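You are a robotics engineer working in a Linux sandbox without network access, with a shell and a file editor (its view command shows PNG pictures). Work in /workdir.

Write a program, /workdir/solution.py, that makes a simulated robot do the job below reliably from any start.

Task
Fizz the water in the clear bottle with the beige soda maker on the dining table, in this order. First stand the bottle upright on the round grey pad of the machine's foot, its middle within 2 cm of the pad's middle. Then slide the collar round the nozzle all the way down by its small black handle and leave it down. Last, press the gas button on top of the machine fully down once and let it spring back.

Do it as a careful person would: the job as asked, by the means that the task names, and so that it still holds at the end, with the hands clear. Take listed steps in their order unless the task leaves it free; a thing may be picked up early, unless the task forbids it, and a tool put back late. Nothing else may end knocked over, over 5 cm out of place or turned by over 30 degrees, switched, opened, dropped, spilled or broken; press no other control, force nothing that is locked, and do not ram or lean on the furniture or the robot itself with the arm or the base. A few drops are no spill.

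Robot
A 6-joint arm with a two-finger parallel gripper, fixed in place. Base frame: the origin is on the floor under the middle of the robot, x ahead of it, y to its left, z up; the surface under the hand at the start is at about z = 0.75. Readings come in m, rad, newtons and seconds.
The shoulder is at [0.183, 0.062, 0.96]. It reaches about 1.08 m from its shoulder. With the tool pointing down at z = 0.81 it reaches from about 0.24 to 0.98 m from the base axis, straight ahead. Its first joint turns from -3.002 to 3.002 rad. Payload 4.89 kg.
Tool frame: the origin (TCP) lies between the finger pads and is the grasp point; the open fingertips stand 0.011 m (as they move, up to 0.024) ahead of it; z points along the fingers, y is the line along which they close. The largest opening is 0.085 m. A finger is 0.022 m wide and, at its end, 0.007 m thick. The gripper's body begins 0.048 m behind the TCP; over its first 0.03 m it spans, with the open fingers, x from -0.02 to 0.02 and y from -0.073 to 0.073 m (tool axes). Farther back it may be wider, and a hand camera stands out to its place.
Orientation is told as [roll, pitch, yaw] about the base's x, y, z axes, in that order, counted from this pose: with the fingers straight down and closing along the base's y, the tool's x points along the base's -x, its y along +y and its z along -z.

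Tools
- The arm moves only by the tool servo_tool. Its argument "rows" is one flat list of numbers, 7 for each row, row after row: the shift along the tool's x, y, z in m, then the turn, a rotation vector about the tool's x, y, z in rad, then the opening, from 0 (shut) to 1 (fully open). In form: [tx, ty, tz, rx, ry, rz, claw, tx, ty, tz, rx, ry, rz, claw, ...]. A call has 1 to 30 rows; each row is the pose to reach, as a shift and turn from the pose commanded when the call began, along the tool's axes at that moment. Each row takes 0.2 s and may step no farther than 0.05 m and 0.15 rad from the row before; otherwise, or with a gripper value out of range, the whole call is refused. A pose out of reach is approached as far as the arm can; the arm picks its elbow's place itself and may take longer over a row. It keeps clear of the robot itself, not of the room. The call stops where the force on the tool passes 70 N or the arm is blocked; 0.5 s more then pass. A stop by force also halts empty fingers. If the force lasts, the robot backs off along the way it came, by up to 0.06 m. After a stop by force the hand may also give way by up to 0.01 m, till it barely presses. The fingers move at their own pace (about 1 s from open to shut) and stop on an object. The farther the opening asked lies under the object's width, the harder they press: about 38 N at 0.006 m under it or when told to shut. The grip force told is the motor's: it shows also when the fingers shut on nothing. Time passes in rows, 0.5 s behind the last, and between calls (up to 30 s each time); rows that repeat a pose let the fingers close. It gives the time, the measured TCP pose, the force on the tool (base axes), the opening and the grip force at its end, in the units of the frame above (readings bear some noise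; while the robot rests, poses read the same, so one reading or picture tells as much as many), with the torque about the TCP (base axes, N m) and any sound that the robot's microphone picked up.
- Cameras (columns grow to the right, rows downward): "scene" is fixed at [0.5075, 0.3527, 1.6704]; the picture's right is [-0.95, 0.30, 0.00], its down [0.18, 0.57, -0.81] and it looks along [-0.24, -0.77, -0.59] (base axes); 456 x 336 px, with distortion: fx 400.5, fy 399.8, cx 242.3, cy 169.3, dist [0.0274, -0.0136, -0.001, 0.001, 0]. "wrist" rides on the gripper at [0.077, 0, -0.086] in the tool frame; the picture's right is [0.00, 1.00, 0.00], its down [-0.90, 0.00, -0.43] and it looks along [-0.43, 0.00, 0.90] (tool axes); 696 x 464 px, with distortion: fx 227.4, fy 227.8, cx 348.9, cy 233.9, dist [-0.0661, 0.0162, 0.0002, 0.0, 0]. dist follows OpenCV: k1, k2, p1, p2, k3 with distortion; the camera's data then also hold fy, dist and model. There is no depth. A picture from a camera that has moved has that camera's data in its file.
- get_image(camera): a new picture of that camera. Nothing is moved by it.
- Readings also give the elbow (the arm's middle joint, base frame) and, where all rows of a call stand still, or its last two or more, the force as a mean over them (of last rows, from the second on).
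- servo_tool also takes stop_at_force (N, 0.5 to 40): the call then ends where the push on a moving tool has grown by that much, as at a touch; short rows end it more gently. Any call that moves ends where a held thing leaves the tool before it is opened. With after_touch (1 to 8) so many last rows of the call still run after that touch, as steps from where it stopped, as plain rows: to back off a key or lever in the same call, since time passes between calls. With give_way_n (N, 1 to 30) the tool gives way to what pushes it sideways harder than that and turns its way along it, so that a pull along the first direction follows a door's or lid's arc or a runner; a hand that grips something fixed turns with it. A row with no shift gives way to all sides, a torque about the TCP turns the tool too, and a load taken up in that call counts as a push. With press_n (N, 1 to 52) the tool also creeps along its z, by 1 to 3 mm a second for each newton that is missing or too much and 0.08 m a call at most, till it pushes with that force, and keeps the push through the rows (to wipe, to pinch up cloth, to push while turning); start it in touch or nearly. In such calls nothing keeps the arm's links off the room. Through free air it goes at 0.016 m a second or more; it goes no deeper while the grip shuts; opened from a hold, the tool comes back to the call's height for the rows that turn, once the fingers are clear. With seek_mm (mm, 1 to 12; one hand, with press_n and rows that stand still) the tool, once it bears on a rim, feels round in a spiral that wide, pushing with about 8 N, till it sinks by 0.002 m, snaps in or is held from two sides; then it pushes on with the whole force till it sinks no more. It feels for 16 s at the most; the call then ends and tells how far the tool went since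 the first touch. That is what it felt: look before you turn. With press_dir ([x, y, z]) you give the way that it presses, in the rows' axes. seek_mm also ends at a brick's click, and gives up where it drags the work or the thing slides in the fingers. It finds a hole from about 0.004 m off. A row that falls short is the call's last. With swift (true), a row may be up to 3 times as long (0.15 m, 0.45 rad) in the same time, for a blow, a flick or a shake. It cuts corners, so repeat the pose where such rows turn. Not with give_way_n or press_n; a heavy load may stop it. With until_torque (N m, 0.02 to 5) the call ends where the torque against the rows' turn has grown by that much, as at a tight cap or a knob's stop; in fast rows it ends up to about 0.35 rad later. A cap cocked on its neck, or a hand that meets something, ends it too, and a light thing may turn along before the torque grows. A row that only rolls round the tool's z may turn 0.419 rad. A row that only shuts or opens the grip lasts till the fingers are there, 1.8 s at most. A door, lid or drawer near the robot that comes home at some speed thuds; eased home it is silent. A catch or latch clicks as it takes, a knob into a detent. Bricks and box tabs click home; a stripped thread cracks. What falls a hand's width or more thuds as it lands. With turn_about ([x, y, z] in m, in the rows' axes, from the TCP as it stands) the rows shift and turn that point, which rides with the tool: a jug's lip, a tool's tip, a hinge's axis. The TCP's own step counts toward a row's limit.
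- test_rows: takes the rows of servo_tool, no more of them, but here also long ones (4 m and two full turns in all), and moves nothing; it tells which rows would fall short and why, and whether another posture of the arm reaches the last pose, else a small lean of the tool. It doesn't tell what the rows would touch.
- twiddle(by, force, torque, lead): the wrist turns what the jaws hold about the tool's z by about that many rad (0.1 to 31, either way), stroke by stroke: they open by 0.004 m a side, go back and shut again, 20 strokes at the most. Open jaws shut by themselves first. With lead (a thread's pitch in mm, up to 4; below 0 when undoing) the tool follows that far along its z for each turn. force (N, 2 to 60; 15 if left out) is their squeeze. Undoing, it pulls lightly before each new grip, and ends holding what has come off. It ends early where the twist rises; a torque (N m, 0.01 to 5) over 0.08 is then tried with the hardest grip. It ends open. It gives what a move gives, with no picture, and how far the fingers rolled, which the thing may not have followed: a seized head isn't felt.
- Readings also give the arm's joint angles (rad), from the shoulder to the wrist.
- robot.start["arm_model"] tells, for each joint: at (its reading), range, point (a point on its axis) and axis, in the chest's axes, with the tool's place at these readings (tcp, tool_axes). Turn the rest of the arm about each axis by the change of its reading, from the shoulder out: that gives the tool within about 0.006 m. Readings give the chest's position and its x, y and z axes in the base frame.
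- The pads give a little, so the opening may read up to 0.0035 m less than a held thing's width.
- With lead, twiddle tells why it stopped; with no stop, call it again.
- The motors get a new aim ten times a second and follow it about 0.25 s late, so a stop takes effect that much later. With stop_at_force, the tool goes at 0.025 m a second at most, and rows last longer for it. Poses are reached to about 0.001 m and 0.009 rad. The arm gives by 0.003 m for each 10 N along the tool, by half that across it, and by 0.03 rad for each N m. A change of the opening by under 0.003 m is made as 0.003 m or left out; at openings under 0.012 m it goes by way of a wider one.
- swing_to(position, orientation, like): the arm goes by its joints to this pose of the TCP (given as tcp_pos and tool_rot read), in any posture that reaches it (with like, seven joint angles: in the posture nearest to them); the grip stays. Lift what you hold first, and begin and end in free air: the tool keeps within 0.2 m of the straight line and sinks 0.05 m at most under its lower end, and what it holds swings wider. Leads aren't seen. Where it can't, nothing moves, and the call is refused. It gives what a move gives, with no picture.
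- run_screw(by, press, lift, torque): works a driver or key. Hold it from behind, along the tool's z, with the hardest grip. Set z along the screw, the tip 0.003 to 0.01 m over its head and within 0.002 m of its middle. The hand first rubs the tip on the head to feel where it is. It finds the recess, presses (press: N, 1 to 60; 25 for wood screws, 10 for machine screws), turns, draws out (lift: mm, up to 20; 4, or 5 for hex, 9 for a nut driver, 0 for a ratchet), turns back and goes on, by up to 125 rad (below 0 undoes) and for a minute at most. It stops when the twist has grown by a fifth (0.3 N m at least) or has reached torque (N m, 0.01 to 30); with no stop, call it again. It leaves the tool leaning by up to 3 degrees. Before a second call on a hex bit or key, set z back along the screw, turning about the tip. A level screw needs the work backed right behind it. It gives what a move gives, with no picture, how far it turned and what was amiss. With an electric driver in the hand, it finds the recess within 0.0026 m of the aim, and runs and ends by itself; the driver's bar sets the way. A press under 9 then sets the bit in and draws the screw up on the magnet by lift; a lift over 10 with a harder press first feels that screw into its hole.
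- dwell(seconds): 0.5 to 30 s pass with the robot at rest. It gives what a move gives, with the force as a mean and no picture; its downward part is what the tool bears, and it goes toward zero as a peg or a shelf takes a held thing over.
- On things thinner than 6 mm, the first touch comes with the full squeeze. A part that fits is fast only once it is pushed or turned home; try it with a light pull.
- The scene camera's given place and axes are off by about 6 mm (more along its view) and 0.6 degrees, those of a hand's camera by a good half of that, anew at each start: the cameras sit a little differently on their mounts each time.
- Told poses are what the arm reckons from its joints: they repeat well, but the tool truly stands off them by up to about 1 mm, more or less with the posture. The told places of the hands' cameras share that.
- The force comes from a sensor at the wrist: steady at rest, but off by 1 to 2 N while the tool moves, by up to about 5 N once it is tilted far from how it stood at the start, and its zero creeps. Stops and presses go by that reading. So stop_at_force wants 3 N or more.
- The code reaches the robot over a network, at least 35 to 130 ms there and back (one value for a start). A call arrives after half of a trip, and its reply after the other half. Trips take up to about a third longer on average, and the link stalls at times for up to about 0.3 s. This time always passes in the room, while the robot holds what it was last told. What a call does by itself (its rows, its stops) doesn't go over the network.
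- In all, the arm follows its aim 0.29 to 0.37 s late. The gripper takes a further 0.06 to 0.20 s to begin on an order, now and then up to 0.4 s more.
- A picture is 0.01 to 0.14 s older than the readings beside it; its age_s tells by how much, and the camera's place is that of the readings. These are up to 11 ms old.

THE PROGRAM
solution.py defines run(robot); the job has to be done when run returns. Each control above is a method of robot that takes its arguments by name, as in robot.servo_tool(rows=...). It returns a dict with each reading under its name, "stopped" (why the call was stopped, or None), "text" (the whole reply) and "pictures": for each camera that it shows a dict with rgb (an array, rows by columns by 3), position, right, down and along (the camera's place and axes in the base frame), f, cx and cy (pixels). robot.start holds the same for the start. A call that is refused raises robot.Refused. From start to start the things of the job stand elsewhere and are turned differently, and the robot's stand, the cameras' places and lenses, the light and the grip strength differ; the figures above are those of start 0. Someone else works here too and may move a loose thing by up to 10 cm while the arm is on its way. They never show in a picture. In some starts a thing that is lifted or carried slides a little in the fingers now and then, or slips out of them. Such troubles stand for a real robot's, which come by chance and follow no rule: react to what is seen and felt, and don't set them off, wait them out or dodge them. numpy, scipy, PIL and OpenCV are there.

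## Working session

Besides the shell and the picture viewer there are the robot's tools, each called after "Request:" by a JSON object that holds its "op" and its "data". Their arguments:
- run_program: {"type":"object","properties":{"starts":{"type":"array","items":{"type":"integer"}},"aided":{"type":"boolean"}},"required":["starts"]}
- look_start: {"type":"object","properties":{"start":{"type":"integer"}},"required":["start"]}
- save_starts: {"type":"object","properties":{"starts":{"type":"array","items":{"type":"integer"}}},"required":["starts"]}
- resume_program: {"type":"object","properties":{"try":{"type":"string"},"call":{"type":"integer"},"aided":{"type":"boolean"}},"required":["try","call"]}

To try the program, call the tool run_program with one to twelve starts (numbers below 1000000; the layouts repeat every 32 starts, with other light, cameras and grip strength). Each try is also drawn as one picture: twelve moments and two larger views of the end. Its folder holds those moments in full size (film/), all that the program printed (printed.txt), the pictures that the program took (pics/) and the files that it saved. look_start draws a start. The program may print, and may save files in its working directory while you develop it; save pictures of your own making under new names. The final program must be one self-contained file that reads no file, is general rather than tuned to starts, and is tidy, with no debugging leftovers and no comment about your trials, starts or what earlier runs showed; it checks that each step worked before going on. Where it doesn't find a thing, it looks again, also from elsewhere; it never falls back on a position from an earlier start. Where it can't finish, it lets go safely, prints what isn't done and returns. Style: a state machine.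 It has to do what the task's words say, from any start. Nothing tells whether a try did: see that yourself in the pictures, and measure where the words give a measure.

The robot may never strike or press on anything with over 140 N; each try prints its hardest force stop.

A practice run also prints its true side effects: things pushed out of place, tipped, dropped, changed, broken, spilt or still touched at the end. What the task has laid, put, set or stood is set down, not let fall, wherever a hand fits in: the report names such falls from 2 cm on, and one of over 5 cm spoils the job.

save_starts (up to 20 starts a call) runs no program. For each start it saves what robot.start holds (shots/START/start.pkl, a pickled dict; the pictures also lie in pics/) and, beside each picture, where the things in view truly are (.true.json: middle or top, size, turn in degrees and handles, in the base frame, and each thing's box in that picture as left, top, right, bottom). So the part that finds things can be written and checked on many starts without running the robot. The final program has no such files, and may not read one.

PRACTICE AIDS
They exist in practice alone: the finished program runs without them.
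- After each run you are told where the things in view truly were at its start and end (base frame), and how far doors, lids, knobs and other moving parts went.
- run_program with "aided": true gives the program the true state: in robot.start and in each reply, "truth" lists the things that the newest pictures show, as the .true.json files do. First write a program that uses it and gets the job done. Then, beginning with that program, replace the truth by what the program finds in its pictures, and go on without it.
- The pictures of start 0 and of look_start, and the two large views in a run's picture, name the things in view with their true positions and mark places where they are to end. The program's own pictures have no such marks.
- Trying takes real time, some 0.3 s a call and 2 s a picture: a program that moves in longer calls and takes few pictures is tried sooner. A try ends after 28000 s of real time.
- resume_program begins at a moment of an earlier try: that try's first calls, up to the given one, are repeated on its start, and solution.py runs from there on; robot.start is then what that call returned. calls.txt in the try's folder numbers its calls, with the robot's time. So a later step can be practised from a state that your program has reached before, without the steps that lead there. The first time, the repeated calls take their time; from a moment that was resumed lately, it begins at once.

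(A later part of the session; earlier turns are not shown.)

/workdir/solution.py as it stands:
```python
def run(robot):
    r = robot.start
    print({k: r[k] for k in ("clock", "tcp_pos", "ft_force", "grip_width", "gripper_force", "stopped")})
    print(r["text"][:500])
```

Request:
{"op": "resume_program", "data": {"try": "024_start22", "call": 33}}

```text
start 22: the program ran to its end; ended at 55 s after 0 calls; force stops 0; side effects: soda bottle is still touched; soda collar was not taken as far as it goes; picture: runs/029_start22/film.png
truly, at the start (base frame, m): soda bottle middle [0.403, -0.226, 0.866], turned 99.0 degrees; soda maker foot top [0.432, -0.471, 0.764], turned -160.0 degrees; bottle collar middle [0.43, -0.464, 1.047], slid to 0.0 (shut 0.0, open 0.05); gas button middle [0.44, -0.492, 1.138], slid to -0.0 (shut 0.0, open 0.003); soda maker middle [0.448, -0.515, 0.942], turned -160.0 degrees
truly, at the end (base frame, m): soda bottle middle [0.401, -0.226, 0.866], turned 102.0 degrees; soda maker foot top [0.432, -0.471, 0.764], turned -160.0 degrees; bottle collar middle [0.43, -0.464, 1.047], slid to 0.0 (shut 0.0, open 0.05); gas button middle [0.44, -0.492, 1.138], slid to -0.0 (shut 0.0, open 0.003); fork middle [0.66, -0.1, 0.753], turned 95.0 degrees; soda maker middle [0.448, -0.515, 0.942], turned -160.0 degrees
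truly, parts that move: bottle collar slides from 0 (shut) to 50 (open) mm: 0 at the start, 0 to 0 on the way, 0 at the end; gas button slides from 0 (shut) to 3 (open) mm: -0 at the start, -0 to -0 on the way, -0 at the end
{'clock': 54.8, 'tcp_pos': [0.3998, -0.2214, 0.9052], 'ft_force': [4.1, 3.6, -2.0], 'grip_width': 0.0772, 'gripper_force': 34.8, 'stopped': "stopped in row 7: the force on the tool changed by as much as was asked; the commanded pose now lies on the row's line, as far along as the tool got"}
clock: 54.8
tcp_pos: [0.3998, -0.2214, 0.9052]
tool_rot: [-0.007, -1.257, -1.302]
ft_force: [4.1, 3.6, -2.0]
torque: [-0.43, 0.18, -0.51]
grip_width: 0.0772
gripper_force: 34.8
joint angles: [-0.494, 0.745, 0.0, 2.613, 4.487, 2.337, 0.314]
elbow: [0.3171, -0.1298, 1.272]
joints allow a turn about the tool's z of: [2.618, -3.316]
chest position: [0.0001, -0.0, 0.9601]
chest axes: [[1.0, 0.0, 0.0], [0.0, 1.0, 0.0], [0.0, 0.0, 1.0]]
stopped in row 7: the force on the tool changed by as much as was
```

Request:
{"op": "resume_program", "data": {"try": "024_start25", "call": 31}}

```text
start 25: the program ran to its end; ended at 54 s after 0 calls; force stops 0; side effects: soda bottle is still touched; soda collar was not taken as far as it goes; picture: runs/030_start25/film.png
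truly, at the start (base frame, m): soda bottle middle [0.528, -0.334, 0.866], turned 179.0 degrees; soda maker foot top [0.432, -0.471, 0.764], turned -160.0 degrees; bottle collar middle [0.43, -0.464, 1.047], slid to 0.0 (shut 0.0, open 0.05); gas button middle [0.44, -0.492, 1.138], slid to -0.0 (shut 0.0, open 0.003)
truly, at the end (base frame, m): soda bottle middle [0.527, -0.337, 0.867], turned -177.0 degrees; soda maker foot top [0.432, -0.471, 0.764], turned -160.0 degrees; bottle collar middle [0.43, -0.464, 1.047], slid to 0.0 (shut 0.0, open 0.05); gas button middle [0.44, -0.492, 1.138], slid to -0.0 (shut 0.0, open 0.003); soda maker middle [0.448, -0.515, 0.942], turned -160.0 degrees; banana middle [0.856, -0.355, 0.768]; cereal bowl middle [0.78, -0.58, 0.788], turned 0.0 degrees
truly, parts that move: bottle collar slides from 0 (shut) to 50 (open) mm: 0 at the start, 0 to 0 on the way, 0 at the end; gas button slides from 0 (shut) to 3 (open) mm: -0 at the start, -0 to -0 on the way, -0 at the end
{'clock': 53.5, 'tcp_pos': [0.5245, -0.3319, 0.9088], 'ft_force': [0.7, 0.1, -0.7], 'grip_width': 0.0759, 'gripper_force': 25.3, 'stopped': None}
clock: 53.5
tcp_pos: [0.5245, -0.3319, 0.9088]
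tool_rot: [0.002, -1.255, -1.22]
ft_force: [0.7, 0.1, -0.7]
mean force: [0.91, 0.23, -0.13]
torque: [-0.05, 0.11, -0.16]
grip_width: 0.0759
gripper_force: 25.3
joint angles: [-0.632, 0.724, 0.0, 2.26, 4.184, 2.124, 0.204]
elbow: [0.291, -0.1611, 1.2779]
joints allow a turn about the tool's z of: [2.793, -3.142]
chest position: [0.0, -0.0001, 0.9599]
chest axes: [[1.0, 0.0, -0.0001], [0.0, 1.0, 0.0001], [0.0001, -0.0001, 1.0]]
```

Request:
{"op": "resume_program", "data": {"try": "024_start25", "call": 32}}

```text
start 25: the program ran to its end; ended at 56 s after 0 calls; force stops 0; side effects: soda bottle is still touched; soda collar was not taken as far as it goes; picture: runs/031_start25/film.png
truly, at the start (base frame, m): soda bottle middle [0.528, -0.334, 0.866], turned 179.0 degrees; soda maker foot top [0.432, -0.471, 0.764], turned -160.0 degrees; bottle collar middle [0.43, -0.464, 1.047], slid to 0.0 (shut 0.0, open 0.05); gas button middle [0.44, -0.492, 1.138], slid to -0.0 (shut 0.0, open 0.003)
truly, at the end (base frame, m): soda bottle middle [0.528, -0.336, 0.866], turned -177.0 degrees; soda maker foot top [0.432, -0.471, 0.764], turned -160.0 degrees; bottle collar middle [0.43, -0.464, 1.047], slid to 0.0 (shut 0.0, open 0.05); gas button middle [0.44, -0.492, 1.138], slid to -0.0 (shut 0.0, open 0.003); soda maker middle [0.448, -0.515, 0.942], turned -160.0 degrees; banana middle [0.856, -0.355, 0.768]; cereal bowl middle [0.78, -0.58, 0.788], turned 0.0 degrees
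truly, parts that move: bottle collar slides from 0 (shut) to 50 (open) mm: 0 at the start, 0 to 0 on the way, 0 at the end; gas button slides from 0 (shut) to 3 (open) mm: -0 at the start, -0 to -0 on the way, -0 at the end
{'clock': 55.6, 'tcp_pos': [0.5253, -0.3307, 0.9081], 'ft_force': [1.1, -0.3, -0.1], 'grip_width': 0.0759, 'gripper_force': 25.2, 'stopped': "stopped in row 7: the force on the tool changed by as much as was asked; the commanded pose now lies on the row's line, as far along as the tool got"}
clock: 55.6
tcp_pos: [0.5253, -0.3307, 0.9081]
tool_rot: [-0.01, -1.26, -1.208]
ft_force: [1.1, -0.3, -0.1]
torque: [-0.2, 0.2, -0.12]
grip_width: 0.0759
gripper_force: 25.2
joint angles: [-0.628, 0.731, 0.0, 2.258, 4.191, 2.129, 0.199]
elbow: [0.2939, -0.1611, 1.2762]
joints allow a turn about the tool's z of: [2.793, -3.142]
chest position: [-0.0001, -0.0, 0.9599]
chest axes: [[1.0, 0.0, 0.0], [0.0, 1.0, 0.0], [0.0, 0.0, 1.0]]
stopped in row 7: the force on the tool changed by as much as was a
```

```bash
cd /workdir && cp main.py solution.py && cmp solution.py runs/024_start22/solution.py && echo identical
```

```text
identical
```

Request:
{"op": "run_program", "data": {"starts": [70310,70311,70312,70313,70314,70315,70316,70317,70318,70319,70320,70321], "aided": false}}

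```text
start 70310: the program ran to its end; ended at 154 s after 88 calls; force stops 0; side effects: none; picture: runs/032_start70310/film.png
truly, at the start (base frame, m): soda bottle middle [0.53, -0.178, 0.866], turned -10.0 degrees; soda maker foot top [0.482, -0.471, 0.764], turned -160.0 degrees; bottle collar middle [0.48, -0.464, 1.047], slid to 0.0 (shut 0.0, open 0.05); gas button middle [0.49, -0.492, 1.138], slid to -0.0 (shut 0.0, open 0.003)
truly, at the end (base frame, m): soda bottle middle [0.482, -0.47, 0.88], turned -20.0 degrees; bottle collar middle [0.48, -0.464, 0.997], slid to 0.05 (shut 0.0, open 0.05); gas button middle [0.49, -0.492, 1.138], slid to -0.0 (shut 0.0, open 0.003)
truly, parts that move: bottle collar slides from 0 (shut) to 50 (open) mm: 0 at the start, 0 to 50 on the way, 50 at the end; gas button slides from 0 (shut) to 3 (open) mm: -0 at the start, -0 to 3 on the way, -0 at the end
find_machine
measure_machine
find_bottle
approach
grip
carry
stand_bottle
inspect
lower_collar
inspect
press_button
inspect
The water is fizzed.

start 70311: the program ran to its end; ended at 164 s after 88 calls; force stops 0; side effects: none; picture: runs/032_start70311/film.png
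truly, at the start (base frame, m): soda bottle middle [0.464, -0.183, 0.866], turned 113.0 degrees; soda maker foot top [0.482, -0.471, 0.764], turned -160.0 degrees; bottle collar middle [0.48, -0.464, 1.047], slid to 0.0 (shut 0.0, open 0.05); gas button middle [0.49, -0.492, 1.138], slid to -0.0 (shut 0.0, open 0.003)
truly, at the end (base frame, m): soda bottle middle [0.482, -0.471, 0.88], turned 108.0 degrees; bottle collar middle [0.48, -0.464, 0.997], slid to 0.05 (shut 0.0, open 0.05); gas button middle [0.49, -0.492, 1.138], slid to -0.0 (shut 0.0, open 0.003)
truly, parts that move: bottle collar slides from 0 (shut) to 50 (open) mm: 0 at the start, 0 to 50 on the way, 50 at the end; gas button slides from 0 (shut) to 3 (open) mm: -0 at the start, -0 to 3 on the way, -0 at the end
find_machine
measure_machine
find_bottle
approach
grip
carry
stand_bottle
inspect
lower_collar
inspect
press_button
inspect
The water is fizzed.

start 70312: the program ran to its end; ended at 152 s after 88 calls; force stops 0; side effects: none; picture: runs/032_start70312/film.png
truly, at the start (base frame, m): soda bottle middle [0.585, -0.228, 0.866], turned -132.0 degrees; soda maker foot top [0.482, -0.471, 0.764], turned -160.0 degrees; bottle collar middle [0.48, -0.464, 1.047], slid to 0.0 (shut 0.0, open 0.05); gas button middle [0.49, -0.492, 1.138], slid to -0.0 (shut 0.0, open 0.003)
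truly, at the end (base frame, m): soda bottle middle [0.482, -0.472, 0.88], turned -138.0 degrees; bottle collar middle [0.48, -0.464, 0.997], slid to 0.05 (shut 0.0, open 0.05); gas button middle [0.49, -0.492, 1.138], slid to -0.0 (shut 0.0, open 0.003)
truly, parts that move: bottle collar slides from 0 (shut) to 50 (open) mm: 0 at the start, 0 to 50 on the way, 50 at the end; gas button slides from 0 (shut) to 3 (open) mm: -0 at the start, -0 to 3 on the way, -0 at the end
find_machine
measure_machine
find_bottle
approach
grip
carry
stand_bottle
inspect
lower_collar
inspect
press_button
inspect
The water is fizzed.

start 70313: the program ran to its end; ended at 154 s after 88 calls; force stops 0; side effects: none; picture: runs/032_start70313/film.png
truly, at the start (base frame, m): soda bottle middle [0.429, -0.195, 0.866], turned 151.0 degrees; soda maker foot top [0.482, -0.371, 0.764], turned -160.0 degrees; bottle collar middle [0.48, -0.364, 1.047], slid to 0.0 (shut 0.0, open 0.05); gas button middle [0.49, -0.392, 1.138], slid to -0.0 (shut 0.0, open 0.003)
truly, at the end (base frame, m): soda bottle middle [0.482, -0.372, 0.88], turned 151.0 degrees; soda maker foot top [0.482, -0.371, 0.764], turned -160.0 degrees; bottle collar middle [0.48, -0.364, 0.997], slid to 0.05 (shut 0.0, open 0.05); gas button middle [0.49, -0.392, 1.138], slid to -0.0 (shut 0.0, open 0.003); soda maker middle [0.498, -0.415, 0.942], turned -160.0 degrees
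truly, parts that move: bottle collar slides from 0 (shut) to 50 (open) mm: 0 at the start, 0 to 50 on the way, 50 at the end; gas button slides from 0 (shut) to 3 (open) mm: -0 at the start, -0 to 3 on the way, -0 at the end
find_machine
measure_machine
find_bottle
approach
grip
carry
stand_bottle
inspect
lower_collar
inspect
press_button
inspect
The water is fizzed.

start 70314: the program ran to its end; ended at 153 s after 88 calls; force stops 0; side effects: none; picture: runs/032_start70314/film.png
truly, at the start (base frame, m): soda bottle middle [0.666, -0.282, 0.866], turned -178.0 degrees; soda maker foot top [0.532, -0.471, 0.764], turned -160.0 degrees; bottle collar middle [0.53, -0.464, 1.047], slid to 0.0 (shut 0.0, open 0.05); gas button middle [0.54, -0.492, 1.138], slid to -0.0 (shut 0.0, open 0.003)
truly, at the end (base frame, m): soda bottle middle [0.532, -0.471, 0.88], turned 177.0 degrees; bottle collar middle [0.53, -0.464, 0.997], slid to 0.05 (shut 0.0, open 0.05); gas button middle [0.54, -0.492, 1.138], slid to -0.0 (shut 0.0, open 0.003)
truly, parts that move: bottle collar slides from 0 (shut) to 50 (open) mm: 0 at the start, 0 to 50 on the way, 50 at the end; gas button slides from 0 (shut) to 3 (open) mm: -0 at the start, -0 to 3 on the way, -0 at the end
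find_machine
measure_machine
find_bottle
approach
grip
carry
stand_bottle
inspect
lower_collar
inspect
press_button
inspect
The water is fizzed.

start 70315: the program ran to its end; ended at 150 s after 90 calls; force stops 0; side effects: none; picture: runs/032_start70315/film.png
truly, at the start (base frame, m): soda bottle middle [0.398, -0.251, 0.866], turned -157.0 degrees; soda maker foot top [0.432, -0.421, 0.764], turned -160.0 degrees; bottle collar middle [0.43, -0.414, 1.047], slid to 0.0 (shut 0.0, open 0.05); gas button middle [0.44, -0.442, 1.138], slid to -0.0 (shut 0.0, open 0.003)
truly, at the end (base frame, m): soda bottle middle [0.433, -0.423, 0.88], turned -146.0 degrees; soda maker foot top [0.432, -0.421, 0.764], turned -160.0 degrees; bottle collar middle [0.43, -0.414, 0.997], slid to 0.05 (shut 0.0, open 0.05); gas button middle [0.44, -0.442, 1.138], slid to -0.0 (shut 0.0, open 0.003)
truly, parts that move: bottle collar slides from 0 (shut) to 50 (open) mm: 0 at the start, 0 to 50 on the way, 50 at the end; gas button slides from 0 (shut) to 3 (open) mm: -0 at the start, -0 to 3 on the way, -0 at the end
find_machine
measure_machine
find_bottle
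approach
grip
carry
stand_bottle
inspect
lower_collar
inspect
press_button
inspect
The water is fizzed.

start 70316: the program ran to its end; ended at 151 s after 89 calls; force stops 0; side effects: none; picture: runs/032_start70316/film.png
truly, at the start (base frame, m): soda bottle middle [0.561, -0.068, 0.866], turned -152.0 degrees; soda maker foot top [0.482, -0.371, 0.764], turned -160.0 degrees; bottle collar middle [0.48, -0.364, 1.047], slid to 0.0 (shut 0.0, open 0.05); gas button middle [0.49, -0.392, 1.138], slid to -0.0 (shut 0.0, open 0.003); soda maker middle [0.498, -0.415, 0.942], turned -160.0 degrees
truly, at the end (base frame, m): soda bottle middle [0.483, -0.371, 0.88], turned -177.0 degrees; bottle collar middle [0.48, -0.364, 0.997], slid to 0.05 (shut 0.0, open 0.05); gas button middle [0.49, -0.392, 1.138], slid to -0.0 (shut 0.0, open 0.003); soda maker middle [0.498, -0.415, 0.942], turned -160.0 degrees
truly, parts that move: bottle collar slides from 0 (shut) to 50 (open) mm: 0 at the start, 0 to 50 on the way, 50 at the end; gas button slides from 0 (shut) to 3 (open) mm: -0 at the start, -0 to 3 on the way, -0 at the end
find_machine
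measure_machine
find_bottle
approach
grip
carry
stand_bottle
inspect
lower_collar
inspect
press_button
inspect
The water is fizzed.

start 70317: the program ran to its end; ended at 159 s after 88 calls; force stops 0; side effects: none; picture: runs/032_start70317/film.png
truly, at the start (base frame, m): soda bottle middle [0.4, -0.226, 0.866], turned -148.0 degrees; soda maker foot top [0.482, -0.471, 0.764], turned -160.0 degrees; bottle collar middle [0.48, -0.464, 1.047], slid to 0.0 (shut 0.0, open 0.05); gas button middle [0.49, -0.492, 1.138], slid to -0.0 (shut 0.0, open 0.003)
truly, at the end (base frame, m): soda bottle middle [0.482, -0.471, 0.88], turned -143.0 degrees; soda maker foot top [0.482, -0.471, 0.764], turned -160.0 degrees; bottle collar middle [0.48, -0.464, 0.997], slid to 0.05 (shut 0.0, open 0.05); gas button middle [0.49, -0.492, 1.138], slid to -0.0 (shut 0.0, open 0.003)
truly, parts that move: bottle collar slides from 0 (shut) to 50 (open) mm: 0 at the start, 0 to 50 on the way, 50 at the end; gas button slides from 0 (shut) to 3 (open) mm: -0 at the start, -0 to 3 on the way, -0 at the end
find_machine
measure_machine
find_bottle
approach
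grip
carry
stand_bottle
inspect
lower_collar
inspect
press_button
inspect
The water is fizzed.

start 70318: the program ran to its end; ended at 154 s after 87 calls; force stops 0; side effects: none; picture: runs/032_start70318/film.png
truly, at the start (base frame, m): soda bottle middle [0.447, -0.262, 0.866], turned -141.0 degrees; soda maker foot top [0.482, -0.421, 0.764], turned -160.0 degrees; bottle collar middle [0.48, -0.414, 1.047], slid to 0.0 (shut 0.0, open 0.05); gas button middle [0.49, -0.442, 1.138], slid to -0.0 (shut 0.0, open 0.003)
truly, at the end (base frame, m): soda bottle middle [0.483, -0.42, 0.88], turned -141.0 degrees; bottle collar middle [0.48, -0.414, 0.997], slid to 0.05 (shut 0.0, open 0.05); gas button middle [0.49, -0.442, 1.138], slid to -0.0 (shut 0.0, open 0.003)
truly, parts that move: bottle collar slides from 0 (shut) to 50 (open) mm: 0 at the start, 0 to 50 on the way, 50 at the end; gas button slides from 0 (shut) to 3 (open) mm: -0 at the start, -0 to 3 on the way, -0 at the end
find_machine
measure_machine
find_bottle
approach
grip
carry
stand_bottle
inspect
lower_collar
inspect
press_button
inspect
The water is fizzed.

start 70319: the program ran to its end; ended at 163 s after 91 calls; force stops 0; side effects: none; picture: runs/032_start70319/film.png
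truly, at the start (base frame, m): soda bottle middle [0.759, -0.276, 0.866], turned 167.0 degrees; soda maker foot top [0.532, -0.421, 0.764], turned -160.0 degrees; bottle collar middle [0.53, -0.414, 1.047], slid to 0.0 (shut 0.0, open 0.05); gas button middle [0.54, -0.442, 1.138], slid to -0.0 (shut 0.0, open 0.003)
truly, at the end (base frame, m): soda bottle middle [0.532, -0.421, 0.88], turned 156.0 degrees; bottle collar middle [0.53, -0.414, 0.997], slid to 0.05 (shut 0.0, open 0.05); gas button middle [0.54, -0.442, 1.138], slid to -0.0 (shut 0.0, open 0.003)
truly, parts that move: bottle collar slides from 0 (shut) to 50 (open) mm: 0 at the start, 0 to 50 on the way, 50 at the end; gas button slides from 0 (shut) to 3 (open) mm: -0 at the start, -0 to 3 on the way, -0 at the end
find_machine
measure_machine
find_bottle
approach
grip
carry
stand_bottle
inspect
lower_collar
inspect
press_button
inspect
The water is fizzed.

start 70320: the program ran to its end; ended at 157 s after 89 calls; force stops 0; side effects: none; picture: runs/032_start70320/film.png
truly, at the start (base frame, m): soda bottle middle [0.565, -0.14, 0.866], turned 22.0 degrees; soda maker foot top [0.432, -0.421, 0.764], turned -160.0 degrees; bottle collar middle [0.43, -0.414, 1.047], slid to 0.0 (shut 0.0, open 0.05); gas button middle [0.44, -0.442, 1.138], slid to -0.0 (shut 0.0, open 0.003)
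truly, at the end (base frame, m): soda bottle middle [0.433, -0.422, 0.88], turned 1.0 degrees; bottle collar middle [0.43, -0.414, 0.997], slid to 0.05 (shut 0.0, open 0.05); gas button middle [0.44, -0.442, 1.138], slid to -0.0 (shut 0.0, open 0.003)
truly, parts that move: bottle collar slides from 0 (shut) to 50 (open) mm: 0 at the start, 0 to 50 on the way, 50 at the end; gas button slides from 0 (shut) to 3 (open) mm: -0 at the start, -0 to 3 on the way, -0 at the end
find_machine
measure_machine
find_bottle
approach
grip
carry
stand_bottle
inspect
lower_collar
inspect
press_button
inspect
The water is fizzed.

start 70321: the program ran to its end; ended at 149 s after 88 calls; force stops 0; side effects: none; picture: runs/032_start70321/film.png
truly, at the start (base frame, m): soda bottle middle [0.441, -0.242, 0.866], turned -88.0 degrees; soda maker foot top [0.432, -0.421, 0.764], turned -160.0 degrees; bottle collar middle [0.43, -0.414, 1.047], slid to 0.0 (shut 0.0, open 0.05); gas button middle [0.44, -0.442, 1.138], slid to -0.0 (shut 0.0, open 0.003)
truly, at the end (base frame, m): soda bottle middle [0.432, -0.421, 0.88], turned -93.0 degrees; bottle collar middle [0.43, -0.414, 0.997], slid to 0.05 (shut 0.0, open 0.05); gas button middle [0.44, -0.442, 1.138], slid to -0.0 (shut 0.0, open 0.003)
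truly, parts that move: bottle collar slides from 0 (shut) to 50 (open) mm: 0 at the start, 0 to 50 on the way, 50 at the end; gas button slides from 0 (shut) to 3 (open) mm: -0 at the start, -0 to 3 on the way, -0 at the end
find_machine
measure_machine
find_bottle
approach
grip
carry
stand_bottle
inspect
lower_collar
inspect
press_button
inspect
The water is fizzed.
```

```bash
cd /workdir && python - <<'E'
import glob
from PIL import Image, ImageDraw
dirs=sorted(glob.glob('runs/024_start*'))+sorted(glob.glob('runs/032_start*'))
W,H=200,300
M=Image.new('RGB',(8*W,3*H))
for i,d in enumerate(dirs):
    im=Image.open(d+'/film.png').convert('RGB').crop((200,600,440,960)).resize((W,H))
    ImageDraw.Draw(im).text((4,H-14),d.split('start')[1],fill='white')
    M.paste(im,((i%8)*W,(i//8)*H))
M.save('ends_montage.png'); print(len(dirs))
E
cmp solution.py runs/032_start70321/solution.py && echo identical
```

```text
22
identical
```

View /workdir/ends_montage.png

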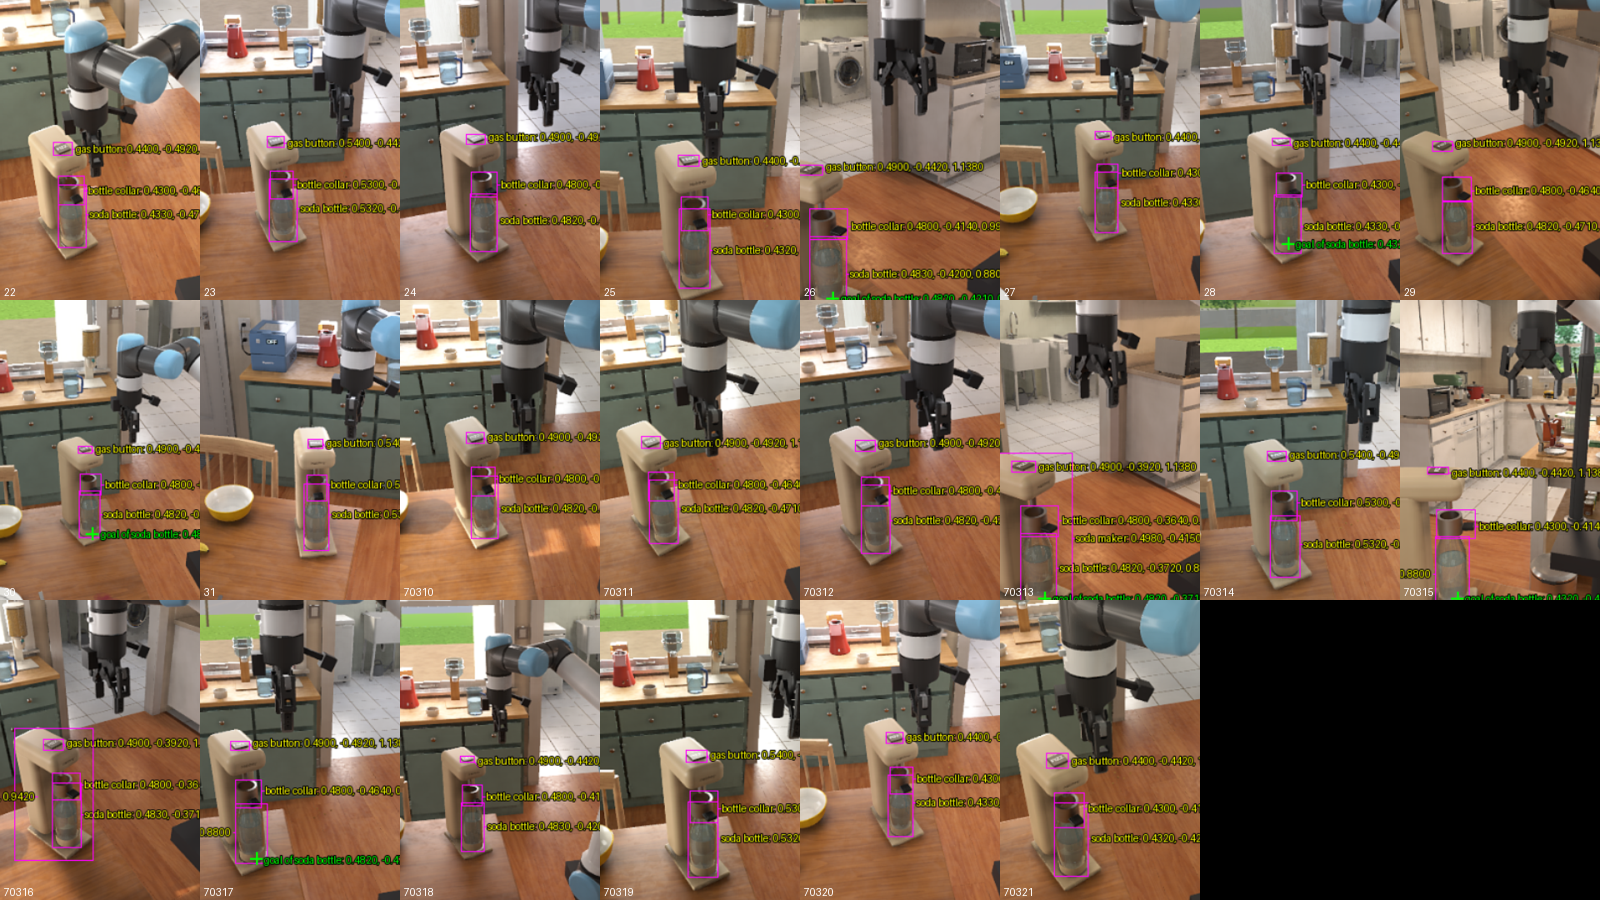

